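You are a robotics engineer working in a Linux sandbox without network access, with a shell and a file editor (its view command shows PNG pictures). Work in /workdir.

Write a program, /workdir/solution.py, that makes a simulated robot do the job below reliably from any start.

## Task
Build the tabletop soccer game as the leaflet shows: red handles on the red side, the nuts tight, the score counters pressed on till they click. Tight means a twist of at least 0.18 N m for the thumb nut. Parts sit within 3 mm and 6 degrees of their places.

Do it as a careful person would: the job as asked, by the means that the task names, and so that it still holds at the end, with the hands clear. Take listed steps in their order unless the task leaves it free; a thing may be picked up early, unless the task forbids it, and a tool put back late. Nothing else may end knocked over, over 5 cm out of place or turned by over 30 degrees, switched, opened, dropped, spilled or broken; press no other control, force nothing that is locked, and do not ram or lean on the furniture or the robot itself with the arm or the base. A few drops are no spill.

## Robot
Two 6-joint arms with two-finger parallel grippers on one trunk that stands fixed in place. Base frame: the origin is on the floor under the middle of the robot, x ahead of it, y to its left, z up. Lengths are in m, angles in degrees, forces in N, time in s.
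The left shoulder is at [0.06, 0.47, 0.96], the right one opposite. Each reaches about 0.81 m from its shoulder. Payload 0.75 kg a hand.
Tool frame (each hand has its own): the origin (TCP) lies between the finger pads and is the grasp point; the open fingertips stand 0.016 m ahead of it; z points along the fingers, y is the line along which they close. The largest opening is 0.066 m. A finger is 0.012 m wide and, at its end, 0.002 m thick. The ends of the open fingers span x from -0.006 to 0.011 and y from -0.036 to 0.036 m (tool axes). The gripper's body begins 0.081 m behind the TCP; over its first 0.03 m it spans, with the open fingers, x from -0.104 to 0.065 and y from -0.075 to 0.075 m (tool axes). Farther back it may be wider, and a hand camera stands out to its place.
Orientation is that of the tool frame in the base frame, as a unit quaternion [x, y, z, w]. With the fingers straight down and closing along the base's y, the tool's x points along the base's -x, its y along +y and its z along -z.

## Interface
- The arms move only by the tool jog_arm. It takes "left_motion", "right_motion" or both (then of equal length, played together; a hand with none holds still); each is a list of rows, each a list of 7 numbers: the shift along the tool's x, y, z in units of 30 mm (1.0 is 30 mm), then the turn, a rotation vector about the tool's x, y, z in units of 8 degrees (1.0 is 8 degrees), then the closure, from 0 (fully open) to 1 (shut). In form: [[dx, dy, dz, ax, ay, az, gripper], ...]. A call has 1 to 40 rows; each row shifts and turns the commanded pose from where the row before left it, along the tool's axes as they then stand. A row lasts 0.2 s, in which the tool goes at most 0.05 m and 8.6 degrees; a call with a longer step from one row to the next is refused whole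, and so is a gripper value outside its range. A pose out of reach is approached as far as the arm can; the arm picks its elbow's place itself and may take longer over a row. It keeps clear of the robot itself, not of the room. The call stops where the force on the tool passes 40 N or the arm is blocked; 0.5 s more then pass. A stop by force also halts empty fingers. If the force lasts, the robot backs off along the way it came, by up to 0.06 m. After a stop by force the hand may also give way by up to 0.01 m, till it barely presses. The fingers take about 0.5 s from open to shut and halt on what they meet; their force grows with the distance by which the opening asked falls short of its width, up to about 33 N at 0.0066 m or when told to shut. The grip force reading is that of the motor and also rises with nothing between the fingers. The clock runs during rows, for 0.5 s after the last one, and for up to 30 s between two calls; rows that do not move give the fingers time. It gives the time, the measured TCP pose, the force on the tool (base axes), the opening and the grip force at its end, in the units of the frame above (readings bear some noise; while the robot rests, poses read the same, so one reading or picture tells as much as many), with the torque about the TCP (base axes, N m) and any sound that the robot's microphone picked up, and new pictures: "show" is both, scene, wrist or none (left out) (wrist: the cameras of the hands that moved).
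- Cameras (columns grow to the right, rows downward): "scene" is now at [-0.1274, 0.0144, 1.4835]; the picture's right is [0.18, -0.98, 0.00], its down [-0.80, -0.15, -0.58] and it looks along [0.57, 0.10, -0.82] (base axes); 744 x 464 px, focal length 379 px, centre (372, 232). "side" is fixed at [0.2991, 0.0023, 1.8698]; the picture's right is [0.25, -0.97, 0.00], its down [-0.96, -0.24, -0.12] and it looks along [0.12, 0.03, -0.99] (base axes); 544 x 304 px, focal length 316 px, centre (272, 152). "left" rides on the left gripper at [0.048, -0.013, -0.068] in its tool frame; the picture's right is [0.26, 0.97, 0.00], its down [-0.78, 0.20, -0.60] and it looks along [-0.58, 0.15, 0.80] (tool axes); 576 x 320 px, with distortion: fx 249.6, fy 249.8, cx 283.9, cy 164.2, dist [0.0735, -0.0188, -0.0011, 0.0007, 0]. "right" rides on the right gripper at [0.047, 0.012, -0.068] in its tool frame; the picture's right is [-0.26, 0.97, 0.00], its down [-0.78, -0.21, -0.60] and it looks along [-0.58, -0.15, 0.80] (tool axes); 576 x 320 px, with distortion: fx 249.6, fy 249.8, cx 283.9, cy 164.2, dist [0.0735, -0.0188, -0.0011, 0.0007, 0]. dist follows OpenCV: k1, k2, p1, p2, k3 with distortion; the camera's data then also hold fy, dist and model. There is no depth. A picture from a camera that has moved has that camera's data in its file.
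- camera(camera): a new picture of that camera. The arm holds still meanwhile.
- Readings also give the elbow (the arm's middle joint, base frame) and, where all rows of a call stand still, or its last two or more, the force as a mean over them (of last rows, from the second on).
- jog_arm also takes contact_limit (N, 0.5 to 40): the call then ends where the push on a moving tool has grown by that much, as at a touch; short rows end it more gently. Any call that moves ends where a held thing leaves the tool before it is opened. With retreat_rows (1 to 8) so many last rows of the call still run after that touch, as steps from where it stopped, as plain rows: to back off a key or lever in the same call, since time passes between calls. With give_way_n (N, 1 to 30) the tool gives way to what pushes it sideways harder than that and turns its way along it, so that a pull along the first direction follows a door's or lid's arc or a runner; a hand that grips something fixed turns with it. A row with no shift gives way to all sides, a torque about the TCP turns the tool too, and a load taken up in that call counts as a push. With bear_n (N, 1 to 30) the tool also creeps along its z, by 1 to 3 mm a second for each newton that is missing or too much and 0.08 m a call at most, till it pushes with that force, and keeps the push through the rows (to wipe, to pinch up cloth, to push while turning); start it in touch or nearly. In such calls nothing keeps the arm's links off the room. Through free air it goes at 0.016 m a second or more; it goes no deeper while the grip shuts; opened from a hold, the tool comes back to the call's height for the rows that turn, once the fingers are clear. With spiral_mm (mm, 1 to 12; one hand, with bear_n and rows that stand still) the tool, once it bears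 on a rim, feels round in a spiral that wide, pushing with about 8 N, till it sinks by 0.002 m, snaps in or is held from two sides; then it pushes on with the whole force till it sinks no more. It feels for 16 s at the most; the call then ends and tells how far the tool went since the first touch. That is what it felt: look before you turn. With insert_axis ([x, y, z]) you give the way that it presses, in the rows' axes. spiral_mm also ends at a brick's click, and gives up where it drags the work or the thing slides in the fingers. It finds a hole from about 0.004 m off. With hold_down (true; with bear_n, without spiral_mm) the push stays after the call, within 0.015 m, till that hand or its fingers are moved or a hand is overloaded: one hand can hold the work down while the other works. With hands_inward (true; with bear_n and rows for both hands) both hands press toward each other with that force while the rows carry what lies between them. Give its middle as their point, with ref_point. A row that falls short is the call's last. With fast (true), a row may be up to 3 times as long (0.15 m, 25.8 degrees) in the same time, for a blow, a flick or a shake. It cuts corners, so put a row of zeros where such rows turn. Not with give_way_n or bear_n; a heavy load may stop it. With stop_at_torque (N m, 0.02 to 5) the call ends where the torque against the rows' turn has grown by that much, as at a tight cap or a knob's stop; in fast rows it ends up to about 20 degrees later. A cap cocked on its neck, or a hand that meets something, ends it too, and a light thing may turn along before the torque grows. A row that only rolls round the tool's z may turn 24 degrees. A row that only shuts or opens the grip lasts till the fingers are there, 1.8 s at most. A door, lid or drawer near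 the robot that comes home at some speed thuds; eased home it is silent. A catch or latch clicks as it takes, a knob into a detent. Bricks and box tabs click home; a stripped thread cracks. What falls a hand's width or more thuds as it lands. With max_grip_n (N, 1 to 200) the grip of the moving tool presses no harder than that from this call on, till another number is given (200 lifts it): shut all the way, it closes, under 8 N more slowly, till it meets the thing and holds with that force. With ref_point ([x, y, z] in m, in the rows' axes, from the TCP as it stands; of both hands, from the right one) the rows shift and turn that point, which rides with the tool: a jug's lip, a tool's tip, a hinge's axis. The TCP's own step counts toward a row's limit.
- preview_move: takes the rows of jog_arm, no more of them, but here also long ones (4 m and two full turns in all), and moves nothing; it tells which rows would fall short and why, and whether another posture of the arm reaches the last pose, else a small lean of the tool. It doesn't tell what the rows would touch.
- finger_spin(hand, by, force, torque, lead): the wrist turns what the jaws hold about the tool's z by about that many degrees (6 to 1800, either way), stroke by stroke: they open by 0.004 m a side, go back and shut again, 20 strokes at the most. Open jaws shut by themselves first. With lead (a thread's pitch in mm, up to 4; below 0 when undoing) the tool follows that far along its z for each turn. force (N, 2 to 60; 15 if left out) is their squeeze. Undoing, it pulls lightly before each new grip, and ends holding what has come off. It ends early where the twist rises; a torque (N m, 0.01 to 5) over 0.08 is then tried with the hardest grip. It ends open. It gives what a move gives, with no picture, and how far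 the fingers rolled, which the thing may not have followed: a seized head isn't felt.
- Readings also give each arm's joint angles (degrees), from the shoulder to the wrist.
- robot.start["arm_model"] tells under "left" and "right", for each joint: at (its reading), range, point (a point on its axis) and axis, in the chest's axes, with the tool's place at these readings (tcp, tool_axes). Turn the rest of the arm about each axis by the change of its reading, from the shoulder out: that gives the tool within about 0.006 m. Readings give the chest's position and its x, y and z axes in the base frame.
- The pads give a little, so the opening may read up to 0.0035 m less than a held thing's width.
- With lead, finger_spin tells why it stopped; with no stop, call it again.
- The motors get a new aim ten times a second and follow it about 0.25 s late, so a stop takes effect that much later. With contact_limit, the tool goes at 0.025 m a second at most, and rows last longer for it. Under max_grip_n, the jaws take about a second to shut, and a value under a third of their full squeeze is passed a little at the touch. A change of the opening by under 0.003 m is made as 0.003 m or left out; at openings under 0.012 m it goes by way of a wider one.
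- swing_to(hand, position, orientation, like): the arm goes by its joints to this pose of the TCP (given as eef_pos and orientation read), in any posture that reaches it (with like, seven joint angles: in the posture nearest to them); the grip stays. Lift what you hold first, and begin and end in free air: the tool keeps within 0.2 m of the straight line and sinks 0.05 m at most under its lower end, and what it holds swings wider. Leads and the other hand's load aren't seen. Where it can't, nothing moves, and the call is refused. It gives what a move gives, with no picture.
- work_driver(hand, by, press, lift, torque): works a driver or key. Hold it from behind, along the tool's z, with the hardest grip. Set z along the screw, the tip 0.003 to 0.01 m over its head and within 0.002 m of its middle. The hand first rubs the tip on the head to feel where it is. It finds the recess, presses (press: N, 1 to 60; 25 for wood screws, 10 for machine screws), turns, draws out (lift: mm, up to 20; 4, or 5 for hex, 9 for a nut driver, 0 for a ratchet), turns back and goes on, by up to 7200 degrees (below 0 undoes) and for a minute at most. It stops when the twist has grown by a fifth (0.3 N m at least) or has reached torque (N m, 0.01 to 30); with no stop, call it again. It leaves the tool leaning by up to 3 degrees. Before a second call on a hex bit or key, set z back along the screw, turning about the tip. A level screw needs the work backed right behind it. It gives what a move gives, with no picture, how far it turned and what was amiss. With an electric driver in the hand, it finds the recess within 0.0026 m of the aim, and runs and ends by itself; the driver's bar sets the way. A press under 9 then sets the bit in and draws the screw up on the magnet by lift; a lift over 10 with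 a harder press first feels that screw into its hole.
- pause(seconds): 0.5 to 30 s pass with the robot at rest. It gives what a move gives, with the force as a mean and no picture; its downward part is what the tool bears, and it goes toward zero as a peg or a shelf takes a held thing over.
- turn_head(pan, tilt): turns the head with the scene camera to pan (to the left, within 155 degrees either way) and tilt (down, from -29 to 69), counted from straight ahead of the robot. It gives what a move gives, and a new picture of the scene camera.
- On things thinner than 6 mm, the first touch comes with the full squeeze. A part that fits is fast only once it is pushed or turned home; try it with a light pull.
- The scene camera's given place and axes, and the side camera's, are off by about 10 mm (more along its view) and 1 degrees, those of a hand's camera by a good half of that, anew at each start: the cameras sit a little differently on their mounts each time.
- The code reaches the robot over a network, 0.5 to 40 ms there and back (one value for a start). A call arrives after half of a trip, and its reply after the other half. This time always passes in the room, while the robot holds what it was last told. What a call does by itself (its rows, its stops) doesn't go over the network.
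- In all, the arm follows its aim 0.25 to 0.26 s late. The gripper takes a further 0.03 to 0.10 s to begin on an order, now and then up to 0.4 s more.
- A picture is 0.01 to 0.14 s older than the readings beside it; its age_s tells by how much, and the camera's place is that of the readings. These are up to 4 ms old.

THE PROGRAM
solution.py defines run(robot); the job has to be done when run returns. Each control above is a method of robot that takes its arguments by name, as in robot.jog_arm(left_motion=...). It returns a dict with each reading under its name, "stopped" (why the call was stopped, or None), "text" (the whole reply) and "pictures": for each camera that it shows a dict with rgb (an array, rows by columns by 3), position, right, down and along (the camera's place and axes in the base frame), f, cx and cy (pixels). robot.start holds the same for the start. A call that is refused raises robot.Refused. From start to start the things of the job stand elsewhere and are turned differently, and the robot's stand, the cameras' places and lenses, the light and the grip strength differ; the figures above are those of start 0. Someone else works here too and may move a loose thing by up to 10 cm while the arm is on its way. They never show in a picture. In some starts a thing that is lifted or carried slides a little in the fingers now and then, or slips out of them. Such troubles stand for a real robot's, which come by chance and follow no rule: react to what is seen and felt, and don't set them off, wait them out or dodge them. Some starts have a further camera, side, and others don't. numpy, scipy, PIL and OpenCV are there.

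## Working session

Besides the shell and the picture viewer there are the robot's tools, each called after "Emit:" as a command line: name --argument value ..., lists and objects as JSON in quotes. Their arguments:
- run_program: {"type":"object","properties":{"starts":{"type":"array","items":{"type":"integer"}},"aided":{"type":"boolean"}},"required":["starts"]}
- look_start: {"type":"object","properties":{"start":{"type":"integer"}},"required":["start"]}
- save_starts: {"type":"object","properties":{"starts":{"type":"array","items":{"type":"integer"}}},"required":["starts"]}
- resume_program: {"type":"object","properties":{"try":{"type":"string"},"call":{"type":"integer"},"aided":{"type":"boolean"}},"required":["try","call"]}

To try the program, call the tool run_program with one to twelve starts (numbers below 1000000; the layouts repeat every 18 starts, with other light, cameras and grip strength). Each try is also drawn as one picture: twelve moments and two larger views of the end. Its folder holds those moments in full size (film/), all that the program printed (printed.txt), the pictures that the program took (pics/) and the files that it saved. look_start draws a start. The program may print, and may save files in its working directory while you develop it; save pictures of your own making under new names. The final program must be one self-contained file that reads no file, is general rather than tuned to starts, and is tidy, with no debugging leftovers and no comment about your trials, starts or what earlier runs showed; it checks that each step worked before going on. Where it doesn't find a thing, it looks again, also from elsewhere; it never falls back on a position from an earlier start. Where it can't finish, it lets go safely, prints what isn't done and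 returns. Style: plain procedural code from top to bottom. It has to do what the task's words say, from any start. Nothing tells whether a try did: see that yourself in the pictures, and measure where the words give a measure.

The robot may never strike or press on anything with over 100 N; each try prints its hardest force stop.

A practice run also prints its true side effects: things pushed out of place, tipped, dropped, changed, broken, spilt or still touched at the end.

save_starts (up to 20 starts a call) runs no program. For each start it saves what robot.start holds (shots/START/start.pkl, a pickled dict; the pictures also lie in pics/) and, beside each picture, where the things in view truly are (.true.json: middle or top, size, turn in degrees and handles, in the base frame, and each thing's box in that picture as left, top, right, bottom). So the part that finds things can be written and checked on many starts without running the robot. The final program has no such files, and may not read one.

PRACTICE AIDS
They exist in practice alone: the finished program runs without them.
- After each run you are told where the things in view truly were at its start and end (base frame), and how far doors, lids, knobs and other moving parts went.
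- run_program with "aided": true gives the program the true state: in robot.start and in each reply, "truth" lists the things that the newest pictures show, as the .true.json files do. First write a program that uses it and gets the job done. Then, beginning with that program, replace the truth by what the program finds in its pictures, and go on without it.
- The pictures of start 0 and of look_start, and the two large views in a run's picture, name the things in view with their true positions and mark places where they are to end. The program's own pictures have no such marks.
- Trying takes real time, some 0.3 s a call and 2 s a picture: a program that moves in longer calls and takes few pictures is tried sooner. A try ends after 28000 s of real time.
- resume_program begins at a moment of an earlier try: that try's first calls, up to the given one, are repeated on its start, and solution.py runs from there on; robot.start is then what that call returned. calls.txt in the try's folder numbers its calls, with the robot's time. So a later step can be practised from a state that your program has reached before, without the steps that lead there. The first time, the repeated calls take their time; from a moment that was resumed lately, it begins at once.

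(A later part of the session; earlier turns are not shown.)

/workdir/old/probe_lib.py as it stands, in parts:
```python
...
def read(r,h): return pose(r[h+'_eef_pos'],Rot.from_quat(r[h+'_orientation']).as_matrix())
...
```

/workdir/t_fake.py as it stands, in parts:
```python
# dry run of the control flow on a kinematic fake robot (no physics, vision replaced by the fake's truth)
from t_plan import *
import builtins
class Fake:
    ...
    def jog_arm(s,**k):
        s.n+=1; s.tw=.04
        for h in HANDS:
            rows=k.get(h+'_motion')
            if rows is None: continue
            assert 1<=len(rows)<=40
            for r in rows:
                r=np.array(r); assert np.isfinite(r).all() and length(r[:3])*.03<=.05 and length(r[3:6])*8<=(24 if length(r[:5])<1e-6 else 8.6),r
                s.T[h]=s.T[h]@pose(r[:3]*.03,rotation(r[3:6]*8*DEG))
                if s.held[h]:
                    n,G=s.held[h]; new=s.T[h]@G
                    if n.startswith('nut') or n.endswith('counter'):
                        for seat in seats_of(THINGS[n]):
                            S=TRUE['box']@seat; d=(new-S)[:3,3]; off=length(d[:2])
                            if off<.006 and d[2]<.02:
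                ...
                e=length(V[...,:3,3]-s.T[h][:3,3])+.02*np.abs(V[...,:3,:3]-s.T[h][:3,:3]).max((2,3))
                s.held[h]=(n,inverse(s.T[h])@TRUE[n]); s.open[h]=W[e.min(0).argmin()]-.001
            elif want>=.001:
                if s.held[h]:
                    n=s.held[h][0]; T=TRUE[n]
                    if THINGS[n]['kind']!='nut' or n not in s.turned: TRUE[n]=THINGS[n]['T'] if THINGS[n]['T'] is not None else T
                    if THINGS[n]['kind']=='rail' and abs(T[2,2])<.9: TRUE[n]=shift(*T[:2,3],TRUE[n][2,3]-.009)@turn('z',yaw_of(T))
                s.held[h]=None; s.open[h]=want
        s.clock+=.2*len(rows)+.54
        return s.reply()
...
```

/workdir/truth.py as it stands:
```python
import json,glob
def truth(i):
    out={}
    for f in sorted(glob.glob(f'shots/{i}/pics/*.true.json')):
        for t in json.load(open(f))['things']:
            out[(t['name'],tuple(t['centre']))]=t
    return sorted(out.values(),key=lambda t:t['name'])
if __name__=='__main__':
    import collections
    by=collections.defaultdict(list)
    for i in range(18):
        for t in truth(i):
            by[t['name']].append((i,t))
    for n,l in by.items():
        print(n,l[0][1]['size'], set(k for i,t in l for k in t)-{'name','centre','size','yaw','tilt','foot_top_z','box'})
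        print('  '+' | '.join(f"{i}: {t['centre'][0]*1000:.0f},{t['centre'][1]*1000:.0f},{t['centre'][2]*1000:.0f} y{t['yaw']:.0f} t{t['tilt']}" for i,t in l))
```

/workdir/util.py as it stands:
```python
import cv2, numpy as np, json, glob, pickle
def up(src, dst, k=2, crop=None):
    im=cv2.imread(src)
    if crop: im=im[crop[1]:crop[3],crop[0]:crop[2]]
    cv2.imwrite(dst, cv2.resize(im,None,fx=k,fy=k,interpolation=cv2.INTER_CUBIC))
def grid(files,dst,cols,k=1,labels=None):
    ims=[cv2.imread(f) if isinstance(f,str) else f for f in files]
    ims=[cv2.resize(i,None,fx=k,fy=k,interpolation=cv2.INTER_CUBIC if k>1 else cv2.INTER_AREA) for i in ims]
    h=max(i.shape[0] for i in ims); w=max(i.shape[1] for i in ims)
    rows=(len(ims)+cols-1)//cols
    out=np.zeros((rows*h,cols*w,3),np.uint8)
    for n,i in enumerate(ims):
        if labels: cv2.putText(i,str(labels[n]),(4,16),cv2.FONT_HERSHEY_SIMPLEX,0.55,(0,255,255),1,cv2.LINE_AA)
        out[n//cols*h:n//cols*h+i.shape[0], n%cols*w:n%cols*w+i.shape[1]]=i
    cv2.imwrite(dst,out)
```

```bash
cd /workdir && python - <<'EOF'
s=open('t_fake.py').read()
s=s.replace("from t_plan import *\nimport builtins","exec(open('dev.py').read()); exec(open('t_plan.py').read().replace('from dev import *','').split('if __name__')[0])")
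s=s.replace("            if rows is None: continue\n","            if rows is None: continue\n            s.clock+=.2*len(rows)\n").replace("s.clock+=.2*len(rows)+.54","s.clock+=.54")
open('t_fake.py','w').write(s)
EOF
export OMP_NUM_THREADS=1 OPENBLAS_NUM_THREADS=1; (timeout 500 python t_fake.py 15 x > /tmp/f1.txt 2>&1 & timeout 500 python t_fake.py 9 > /tmp/f2.txt 2>&1; wait); grep -vE "feel|box 1.8|in hand|^look|  down|shut|hover|press |set down" /tmp/f1.txt | cut -c1-150 | head -150;  tail -5 /tmp/f2.txt
```

```text
==  box 16 22 cpu 3
seating blue goal: across 216.2 above -4.8
plan blue goal right 0.0 0.0 5 0 w38 (369.0 -95.0 750.0 yaw -90.0 tilt 0.0) True
  try [-0.  0.] landed [-0.1 -0.1 -7. ] bias [-0. -0. -0.] [0. 0. 0.]
  home -5.0 [-0.1  0.1 -5.   0.   0.   0. ]
seating blue goal: across 0.0 above 0.0
==  blue_goal 73 114 cpu 4
seating red goal: across 540.0 above -3.4
plan red goal right 2.6 0.0 8 10 w38 (358.5 12.5 750.1 yaw -150.0 tilt 0.0) False
seating red goal: across 199.2 above 0.1
plan red goal left -0.0 -0.0 0 0 w38 (369.0 155.0 750.0 yaw 90.0 tilt 0.0) True
  try [-0. -0.] landed [ 0. -0. -7.] bias [ 0. -0. -0.] [-0.  0.  0.]
  home -5.0 [-0. -0. -5. -0.  0.  0.]
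seating red goal: across 0.0 above 0.0
==  red_goal 152 244 cpu 5
seating red keeper rod: across 250.9 above 3.0
plan red keeper rod left 0.0 0.0 4 0 w8 (369.0 125.0 796.0 yaw -90.0 tilt 0.0) True
  try [0. 0.] landed [-0.2  0.2 -9.5] bias [-0.  0. -0.] [ 0. -0.  0.]
  centre [ 0.2  0.2  5.   0.  -0.   0. ]
  centre [ 0.2  0.2  0.   0.  -0.   0. ]
seating red keeper rod: across 0.0 above 0.0
==  red_keeper_rod 190 314 cpu 7
seating blue keeper rod: across 526.0 above 2.4
plan blue keeper rod left 0.8 0.0 16 18 w8 (369.0 -65.0 796.0 yaw 90.0 tilt 0.0) True
  try [-0. -0.] landed [ 0.1 -0.1 -9.5] bias [ 0. -0. -0.] [-0.  0. -0.]
  centre [-0.1 -0.1  5.  -0.   0.  -0. ]
  centre [-0. -0. -0. -0.  0. -0.]
seating blue keeper rod: across 0.0 above 0.0
==  blue_keeper_rod 230 394 cpu 8
seating blue striker rod: across 474.9 above -3.5
plan blue striker rod left 0.0 0.0 2 0 w8 (369.0 62.0 796.0 yaw 90.0 tilt 0.0) True
  try [-0. -0.] landed [ 0.  -0.  -9.5] bias [ 0. -0. -0.] [-0.  0.  0.]
  centre [-0. -0.  5. -0.  0.  0.]
  centre [-0. -0. -0. -0.  0.  0.]
seating blue striker rod: across 0.0 above 0.0
==  blue_striker_rod 269 468 cpu 9
seating red striker rod: across 259.0 above -47.7
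plan red striker rod left 7.2 0.2 3 30 w8 (369.0 -2.0 796.0 yaw -90.0 tilt 60.0) True
  try [ 0. -0.] landed [-0.   0.  -9.5] bias [ 0.  0. -0.] [0. 0. 0.]
  centre [0. 0. 5. 0. 0. 0.]
  centre [ 0.2 -0.2  0.2 -0.  -0.   0. ]
seating red striker rod: across 4.3 above 2.5
plan adjust red striker rod right 5.1 25 25 (369.0 -2.0 796.0 yaw -90.0 tilt 30.0)
  centre [ 0.   0.  -1.5 30.   0.  -0. ]
  centre [-0.  0. -0.  0. -0. -0.]
seating red striker rod: across 2.5 above 0.7
plan adjust red striker rod right 1.1 25 25 (369.0 -2.0 796.0 yaw -90.0 tilt 0.0)
  centre [-0.   0.  -1.5 30.   0.  -0. ]
  centre [-0.  0.  0.  0. -0. -0.]
seating red striker rod: across 0.0 above 0.0
==  red_striker_rod 353 657 cpu 12
seating rail 2: across 512.0 above -59.3
plan rail 2 right 3.7 0.9 27 15 w20 (288.0 30.0 808.0 yaw -90.0 tilt 0.0) True
  try [0. 0.] landed [ 0.  0. -7.] bias [-0.  0. -0.] [ 0. -0. -0.]
  home -5.0 [ 0.  -0.  -5.5 -0.2 -0.  -0. ]
seating rail 2: across 0.0 above 0.0
==  rail_2 393 721 cpu 13
seating rail 1: across 569.8 above -61.1
plan rail 1 right 3.9 0.6 18 0 w20 (477.0 -240.0 748.0 yaw 90.0 tilt 0.0) False
seating rail 1: across 271.3 above -60.0
plan rail 1 right 0.1 0.0 15 15 w20 (450.0 30.0 808.0 yaw -90.0 tilt 0.0) True
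rail 1: the fingers haven't closed on it
seating rail 1: across 271.3 above -60.0
plan rail 1 right 2.1 0.0 15 15 w20 (450.0 30.0 808.0 yaw -90.0 tilt 0.0) True
rail 1: the fingers haven't closed on it
seating rail 1: across 271.3 above -60.0
plan rail 1 right 3.1 0.0 0 0 w20 (450.0 -294.0 748.0 yaw -90.0 tilt 0.0) False
seating rail 1: across 324.0 above -60.0
plan rail 1 right 0.1 0.0 15 15 w20 (450.0 30.0 808.0 yaw -90.0 tilt 0.0) True
  try [0. 0.] landed [-0. -0. -7.] bias [-0.  0. -0.] [ 0. -0.  0.]
  home -5.0 [-0.   0.  -5.5 -0.2 -0.   0. ]
seating rail 1: across 0.0 above 0.0
==  rail_1 525 977 cpu 16
seating nut 4: across 142.6 above -72.5
plan nut 4 right -0.0 -0.0 0 0 w27 (288.0 -95.0 820.0 yaw 120.0 tilt 0.0) True
  try [2.8 2.1] landed [2.8 2.1 0. ] bias [ 0. -0.  0.] [ 0.  0. -0.]
  try [0. 0.] landed [-0. -0. -3.] bias [ 0. -0.  0.] [ 0.  0. -0.]
    stroke 40 borne -0.00 0 0 0 0 0 0 0 0 0 0 0 0 | 0.026 [-0.  0.  0.  0.  0. -0.]
seating nut 4: across 0.0 above 5.6
  nut right 0 1.8 (288.0 -95.0 825.6 yaw -21.3 tilt 0.0)
    stroke 80 borne -0.00 0 0 0 0 0 0 0 0 0 0 0 0 0 0 0 0 0 0 0 0 0 0 | 0.026 [-0.  0.  0.  0.  0. -0.]
  nut right 0 1.8 (288.0 -95.0 824.7 yaw -14.4 tilt 0.0)
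    stroke 80 borne -0.00 0 0 0 0 0 0 0 0 0 0 0 0 0 0 0 0 0 0 0 0 0 0 | 0.026 [-0.  0.  0.  0.  0. -0.]
  nut right 0 1.8 (288.0 -95.0 823.9 yaw -7.5 tilt 0.0)
    stroke 80 borne -0.00 0 0 0 0 0 0 0 0 0 0 0 0 0 0 0 0 0 0 0 0 0 0 | 0.026 [-0.  0.  0.  0.  0. -0.]
  nut right 0 1.8 (288.0 -95.0 823.0 yaw -0.6 tilt 0.0)
    stroke 80 borne -0.00 0 0 0 0 0 0 0 0 0 0 0 0 0 0 0 0 0 0 0 0 0 0 | 0.026 [-0.  0.  0.  0.  0. -0.]
  nut right 0 1.8 (288.0 -95.0 822.2 yaw 6.3 tilt 0.0)
    stroke 80 borne -0.00 0 0 0 0 0 0 0 0 0 0 0 0 0 0 0 0 0 0 0 0 0 0 | 0.026 [-0.  0.  0.  0. -0. -0.]
  nut right 0 1.8 (288.0 -95.0 821.3 yaw 13.2 tilt 0.0)
    stroke 80 borne -0.00 0 0 0 0 0 0 0 0 0 0 0 0 0 0 0 0 0 0 0 0 0 0 | 0.026 [-0.  0.  0.  0.  0. -0.]
  nut right 0 1.8 (288.0 -95.0 820.4 yaw 20.1 tilt 0.0)
    stroke 80 borne -0.00 0 0 0 0 0 0 0 0 0 0 0 0 30 | 0.026 [-0.  0.  0.  0. -0. -0.]
  nut right 0 1.8 (288.0 -95.0 820.0 yaw 17.4 tilt 0.0)
    stroke 80 borne 0.30 30 30 | 0.026 [-0.  0.  0.  0. -0. -0.]
  nut right 0 1.8 (288.0 -95.0 820.0 yaw 24.6 tilt 0.0)
    stroke 80 borne 0.30 30 30 | 0.026 [-0.  0.  0.  0. -0. -0.]
seating nut 4: across 0.0 above -0.0
==  nut_4 803 1284 cpu 19
seating nut 3: across 104.5 above -72.5
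plan nut 3 right -0.0 -0.0 0 0 w27 (450.0 -95.0 820.0 yaw 120.0 tilt 0.0) True
  try [-0.8  3.4] landed [-0.8  3.4  0. ] bias [0. 0. 0.] [ 0.  0. -0.]
  try [0. 0.] landed [ 0. -0. -3.] bias [0. 0. 0.] [ 0.  0. -0.]
    stroke 60 borne -0.00 0 0 0 0 0 0 0 0 0 0 0 0 0 0 0 0 0 | 0.026 [-0. -0.  0.  0.  0. -0.]
seating nut 3: across 0.0 above 5.4
  nut right 0 1.8 (450.0 -95.0 825.4 yaw 177.0 tilt 0.0)
    stroke 80 borne -0.00 0 0 0 0 0 0 0 0 0 0 0 0 0 0 0 0 0 0 0 0 0 0 | 0.026 [-0. -0.  0.  0.  0. -0.]
  nut right 0 1.8 (450.0 -95.0 824.5 yaw -176.1 tilt 0.0)
    stroke 80 borne -0.00 0 0 0 0 0 0 0 0 0 0 0 0 0 0 0 0 0 0 0 0 0 0 | 0.026 [-0. -0.  0.  0.  0. -0.]
  nut right 0 1.8 (450.0 -95.0 823.6 yaw -169.2 tilt 0.0)
    stroke 80 borne -0.00 0 0 0 0 0 0 0 0 0 0 0 0 0 0 0 0 0 0 0 0 0 0 | 0.026 [-0. -0.  0.  0. -0. -0.]
  nut right 0 1.8 (450.0 -95.0 822.8 yaw -162.3 tilt 0.0)
    stroke 80 borne -0.00 0 0 0 0 0 0 0 0 0 0 0 0 0 0 0 0 0 0 0 0 0 0 | 0.026 [-0. -0.  0.  0.  0. -0.]
  nut right 0 1.8 (450.0 -95.0 821.9 yaw -155.4 tilt 0.0)
    stroke 80 borne -0.00 0 0 0 0 0 0 0 0 0 0 0 0 0 0 0 0 0 0 0 0 0 0 | 0.026 [-0. -0.  0.  0.  0. -0.]
  nut right 0 1.8 (450.0 -95.0 821.1 yaw -148.5 tilt 0.0)
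    stroke 80 borne -0.00 0 0 0 0 0 0 0 0 0 0 0 0 0 0 0 0 0 0 0 0 0 0 | 0.026 [-0. -0.  0.  0.  0. -0.]
  nut right 0 1.8 (450.0 -95.0 820.2 yaw -141.6 tilt 0.0)
    stroke 80 borne -0.00 0 0 0 0 0 0 0 30 | 0.026 [-0. -0.  0.  0. -0.  0.]
  nut right 0 1.8 (450.0 -95.0 820.0 yaw -141.3 tilt 0.0)
    stroke 80 borne 0.30 30 30 | 0.026 [-0. -0.  0.  0. -0. -0.]
  nut right 0 1.8 (450.0 -95.0 820.0 yaw -134.1 tilt 0.0)
    stroke 80 borne 0.30 30 30 | 0.026 [-0. -0.  0.  0. -0. -0.]
seating nut 3: across 0.0 above -0.0
==  nut_3 1080 1585 cpu 21
seating nut 2: across 368.8 above -72.5
plan nut 2 right 3.1 0.0 20 20 w27 (288.0 155.0 820.0 yaw 75.0 tilt 0.0) True
  try [1.6 3.1] landed [1.7 3.2 0. ] bias [ 0. -0.  0.] [-0. -0.  0.]
  try [0. 0.] landed [-0.  0. -3.] bias [ 0. -0.  0.] [ 0. -0. -0.]
seating nut 2: across 0.0 above 6.0
  nut left 0 1.8 (288.0 155.0 826.0 yaw 75.0 tilt 0.0)
    stroke 80 borne -0.00 0 0 0 0 0 0 0 0 0 0 0 0 0 0 0 0 0 0 0 0 0 0 | 0.026 [-0.  0.  0. -0.  0. -0.]
  nut left 0 1.8 (288.0 155.0 825.1 yaw 81.9 tilt 0.0)
    stroke 80 borne -0.00 0 0 0 0 0 0 0 0 0 0 0 0 0 0 0 0 0 0 0 0 0 0 | 0.026 [-0.  0.  0.  0.  0. -0.]
  nut left 0 1.8 (288.0 155.0 824.3 yaw 88.8 tilt 0.0)
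    stroke 80 borne -0.00 0 0 0 0 0 0 0 0 0 0 0 0 0 0 0 0 0 0 0 0 0 0 | 0.026 [-0.  0.  0.  0.  0.  0.]
  nut left 0 1.8 (288.0 155.0 823.4 yaw 95.7 tilt 0.0)
    stroke 80 borne -0.00 0 0 0 0 0 0 0 0 0 0 0 0 0 0 0 0 0 0 0 0 0 0 | 0.026 [-0.  0.  0.  0.  0. -0.]
  nut left 0 1.8 (288.0 155.0 822.6 yaw 102.6 tilt 0.0)
    stroke 80 borne -0.00 0 0 0 0 0 0 0 0 0 0 0 0 0 0 0 0 0 0 0 0 0 0 | 0.026 [-0.  0.  0.  0.  0. -0.]
  nut left 0 1.8 (288.0 155.0 821.7 yaw 109.5 tilt 0.0)
    stroke 80 borne -0.00 0 0 0 0 0 0 0 0 0 0 0 0 0 0 0 0 0 0 0 0 0 0 | 0.026 [-0.  0.  0.  0.  0. -0.]
  nut left 0 1.8 (288.0 155.0 820.9 yaw 116.4 tilt 0.0)
    stroke 80 borne -0.00 0 0 0 0 0 0 0 0 0 0 0 0 0 0 0 0 0 0 0 0 0 0 | 0.026 [-0.  0. -0. -0. -0. -0.]
  nut left 0 1.8 (288.0 155.0 820.0 yaw 123.3 tilt 0.0)
    stroke 80 borne 0.30 30 30 | 0.026 [-0.  0. -0. -0.  0.  0.]
  nut left 0 1.8 (288.0 155.0 820.0 yaw 130.5 tilt 0.0)
    stroke 80 borne 0.30 30 30 | 0.026 [-0.  0. -0. -0.  0.  0.]
seating nut 2: across 0.0 above -0.0
==  nut_2 1355 1905 cpu 25
==  red_striker_rod 1954 2743 cpu 36
look blue striker rod 1.8 (417.0 152.0 796.0 yaw 90.0 tilt 0.0)
seating blue striker rod: across 0.0 above 0.0
==  blue_striker_rod 1957 2748 cpu 37
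['box', 'board', 'rack'] 204
```

```bash
cd /workdir && cat mk.sh && cat m_0.py && cat probe2.py && wc -l src/*.py
```

```text
cat src/*.py probe2.py ${1:-main.py} > solution.py



# ======== development harness
import pickle,os,time,glob,traceback
np.set_printoptions(precision=2,suppress=True,linewidth=200)
CAP=[3800]
class Spy:
    def __init__(s,robot):
        import sys; sys.stdout=open('log.txt','a',buffering=1); s.r=robot; s.start=robot.start; s.Refused=robot.Refused; s.n=0; s.truth={}
    def __getattr__(s,name):
        def f(**k):
            r=getattr(s.r,name)(**k); s.n+=1
            e=extra(r)
            if r.get('clock',0)>CAP[0]: raise TimeoutError('dev cap')
            for t in r.get('truth',[]):
                c=np.array(t.get('centre',t.get('top',[0,0,0]))); L=s.truth.setdefault(t['name'],[])
                held=any(a['holds'] and length(c-np.array(r[h+'_eef_pos']))<0.16 and t['name'].split()[-1][:3] in a['holds']['name'] for h,a in ARMS.items())
                if L and not held and min(length(c-p) for p in L)>0.004: print('   TRUE',s.n,t['name'],c,t.get('yaw'),t.get('tilt'),'moved %.0f'%(1000*min(length(c-p) for p in L)))
                if not held and (not L or min(length(c-p) for p in L)>0.004): L.append(c)
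            if name not in('jog_arm','camera','swing_to','turn_head') or r.get('stopped') or any(w in ' '.join(e).lower() for w in ('sound','heard','click','thud','spiral','left the','short')) or 'bear_n' in k:
                print('   [%d %s]'%(s.n,name),[l[:110] for l in e if not l.startswith('stops so far')])
            return r
        return f
def extra(r): return [l for l in r['text'].split('\n') if l and not l.startswith(('left','right','chest','head','clock','It is shown'))]
def strip(): return {n:{k:t[k] for k in t if k in('T','fitted','seat','checked','fast','misses','started')} for n,t in THINGS.items()}
def checkpoint(tag):
    n=STATE['robot'].n
    pickle.dump(({h:dict(a,holds=a['holds'] and a['holds']['name']) for h,a in ARMS.items()},{k:v for k,v in STATE.items() if k not in('robot','reply')},strip(),n),open('ck_%s.pkl'%tag,'wb')); open('ck.txt','a').write('%s %s\n'%(tag,mark(STATE['reply'])))
    print('== checkpoint',tag,'call',n,'clock',STATE['reply'].get('clock'),'cpu %.0f'%time.process_time())
def restore(robot,path):
    a,s,t,n=pickle.load(open(path,'rb')); list_things(); STATE.clear(); STATE.update(heard='',letdowns=[]); STATE.update(s,robot=robot,reply=robot.start); robot.n=n
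    for k in t: THINGS[k].update(t[k])
    for h in a: ARMS[h]=dict(a[h],holds=a[h]['holds'] and THINGS[a[h]['holds']])
KEEP=[0]
def keep(view,tag,items=()):
    KEEP[0]+=1; print(' v%d'%KEEP[0],end='' if tag.startswith('hand') else '\n')
    pickle.dump((dict(view,layers={},hidden=np.packbits(view['hidden']),rgb=cv2.imencode('.jpg',view['rgb'].astype(np.uint8),[1,97])[1]),[(t['name'],T) for t,T in items],strip()),open('view_%03d_%s.pkl'%(KEEP[0],tag.replace(' ','_')),'wb'))
def show(T): return '(%.1f %.1f %.1f yaw %.1f tilt %.1f)'%(*T[:3,3]*1000,yaw_of(T),np.degrees(np.arccos(np.clip(T[2,2],-1,1))))
def tiltof(T): return round(np.degrees(np.arccos(min(1,-T[2,2]))))
def load(f):
    v,items,st=pickle.load(open(f,'rb'))
    if v['rgb'].ndim<3: v['rgb']=cv2.imdecode(v['rgb'],1); v['hidden']=np.unpackbits(v['hidden'])[:v['rgb'][...,0].size].reshape(v['rgb'].shape[:2])>0
    v['rgb']=v['rgb'].astype(np.float32); return v,items,st
def mark(r): return ('%.3f %.3f '%(r['left_eef_pos'][0],r['right_eef_pos'][1]))+'%.3f'%r['left_eef_pos'][2]
   140 src/a_geometry.py
   240 src/b_arms.py
   258 src/c_vision.py
   206 src/d_parts.py
   220 src/e_seeing.py
   255 src/f_moving.py
   112 src/g_box.py
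   176 src/h_planning.py
   160 src/i_handling.py
   264 src/j_fitting.py
   154 src/k_job.py
  2185 total
```

```bash
cd /workdir && sed -i 's/CAP=\[3800\]/CAP=[4400]/' probe2.py && sh mk.sh m_0.py && cat m_0.py && python -c "import ast;ast.parse(open('solution.py').read())" && free -m && nproc && df -h . | tail -1 && cat src/k_job.py
```

```text
               total        used        free      shared  buff/cache   available
Mem:            3984         342        3711          13         109        3641
Swap:              0           0           0
2
/dev/vda        252G  3.0G   79G   4% /


# ---------------------------------------------------------------- the job

STEPS = [("red goal", "blue goal"), ("red keeper rod", "blue keeper rod"), ("red striker rod", "blue striker rod"),
         ("rail 1", "rail 2"), ("nut 1", "nut 2", "nut 3", "nut 4"), ("red counter", "blue counter")]
SEATED = dict(goal=(2.4, 2.4), rod=(2.4, 6), rail=(3.5, 8), nut=(3, 3), counter=(3, 3))  # mm across and above, as seen


def persist(title, step, *arguments, times=14):
    """Repeats a step until it says that it is done, freeing the hands after each mishap. False if it never does."""
    STATE["letdowns"], mishap = [], False
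    for _ in range(times):
        try:
            for hand in HANDS if mishap else ():
                free_hand(hand)
            mishap = False
            if step(*arguments):
                return True
        except RuntimeError as trouble:
            print("%s: %s" % (title, trouble))
            STATE["letdowns"] += [arm.pop("bound for") for arm in ARMS.values() if "bound for" in arm]
            mishap = True
    return False


def get_bearings():
    """Finds the table and the box, calibrates the hands on it, and sees roughly where everything else is."""
    for hand in HANDS:
        park(hand)
    call("turn_head", pan=5, tilt=50)
    view = scene_view()
    find_table(view)
    survey(view, [THINGS["box"]])
    if THINGS["box"]["T"] is None or not calibrate():
        return False
    view = scene_view()
    correct_head_camera(view)
    find_table(view)
    survey(view, list(THINGS.values())[1:])
    return True


def take_stock():
    """Takes a close look at every part, so that the box is not dragged into one."""
    parts = [THINGS[name] for names in STEPS for name in names]
    for part in parts:
        if part["T"] is not None and not part["checked"]:
            look_for(part)
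    for part in parts:
        if not part["checked"]:
            locate(part)
    return True


def move(part):
    """Picks the part up and fits it, or sets it down where it can be taken the right way."""
    hop = plan_hop(part)
    print("plan", part["name"], hop["hand"], round(hop["cost"], 1), round(hop["taking"], 1), tiltof(hop["before"] @ hop["grasp"]), tiltof(hop["after"] @ hop["grasp"]), "w%d" % (hop["width"] / MM), show(hop["after"]), hop["last"])  # DEV
    if hop["taking"] > 8 and part["kind"] != "rod":
        slide, taking = best_slide(part)
        print("  slide", slide, taking)  # DEV
        if taking < hop["taking"] - 4:
            return slide_part(part, slide)
    if not np.isfinite(hop["cost"]):
        raise RuntimeError("no grasp reaches it")
    take_hold(part, hop)
    ARMS[hop["hand"]]["may carry"] = True
    lift(hop["hand"])
    if hop["last"]:
        FITTERS[part["kind"]](hop["hand"], inverse(THINGS["box"]["T"]) @ hop["after"])
    else:
        set_down(hop["hand"], hop["after"])
    part["started"] = hop["last"]


def adjust_rod(rod):
    """The rod lies in its slots, but off the middle or with its players raised."""
    hop = plan_hop(rod, with_rests=[False])
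    print("plan adjust", rod["name"], hop["hand"], round(hop["cost"], 1), tiltof(hop["before"] @ hop["grasp"]), tiltof(hop["after"] @ hop["grasp"]), show(hop["after"]))  # DEV
    if not np.isfinite(hop["cost"]):
        raise RuntimeError("no grasp reaches it")
    take_hold(rod, hop)
    centre_rod(hop["hand"], inverse(THINGS["box"]["T"]) @ hop["after"])


def advance(part):
    """Looks at the part and takes it one stage further. True once it is seen in its place, and is fast if it has to be."""
    box, kind = THINGS["box"], part["kind"]
    if not locate(part):
        raise RuntimeError("it isn't to be seen")
    if not box["checked"] and not locate(box):
        raise RuntimeError("the box isn't to be seen")
    seat, across, above = seating(part)
    print("seating %s: across %.1f above %.1f" % (part["name"], across, above))  # DEV
    if across < SEATED[kind][0] and -6 < above < SEATED[kind][1] and (part["fast"] or kind not in ("nut", "counter")):
        part.update(fitted=True, seat=seat, T=box["T"] @ seat)
        return True
    part["fast"] = False
    place(box, levelled(box["T"]))
    try:
        if kind == "nut" and across < 6 and above < 12 and (above < 4.5 or part.get("started")):
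            screw_down(part, seat)
        elif kind == "rod" and (across < 22 and above < 8 or THINGS["rail 1"]["fitted"]):
            adjust_rod(part)
        elif kind == "rail" and across < 9 and 15 < above < 26 and abs(part["T"][2, 0]) > 0.04 and part.pop("started", False):
            drop_rail_end(part, seat)
        elif kind == "counter" and across < 3 and above < 5 and part.pop("started", False):
            press_on(part)
        else:
            move(part)
    finally:
        box["checked"] = False
    return False


def assemble():
    """Fits the parts in the leaflet's order; within a step, the one that is easiest to take comes first.
    The rods are free to slide, so they are looked at once more in the end."""
    box, home = THINGS["box"], None
    for names in STEPS + [(name,) for name in STEPS[1] + STEPS[2]]:
        if not THINGS["rail 1"]["fitted"] and (home is None or box["T"] is None or length(middle_of(box) - home) > 0.025):
            persist("box", bring_box, times=6)
            home = middle_of(box) if box["T"] is not None else None
            checkpoint("box")  # DEV
        for name in names:
            if THINGS[name]["fitted"]:
                THINGS[name].update(fitted=False, checked=False)
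        while parts := [THINGS[name] for name in names if not THINGS[name]["fitted"]]:
            part = parts[0] if len(parts) == 1 else min(parts, key=lambda part: np.inf if part["T"] is None else plan_hop(part)["cost"])
            if not persist(part["name"], advance, part):
                return
            checkpoint(part["name"].replace(" ", "_"))  # DEV


def clear_hands():
    for hand in HANDS:
        free_hand(hand)
        park(hand)
    return True


def run(robot):
    robot = Spy(robot)  # DEV
    wake(robot)
    list_things()
    if persist("bearings", get_bearings, times=4):
        checkpoint("cal")  # DEV
        persist("parts", take_stock, times=3)
        checkpoint("stock")  # DEV
        assemble()
    persist("hands", clear_hands, times=4)
    undone = [name for names in STEPS for name in names if not THINGS[name]["fitted"]]
    print("Not fitted: " + ", ".join(undone) if undone else "The game is built.")
```

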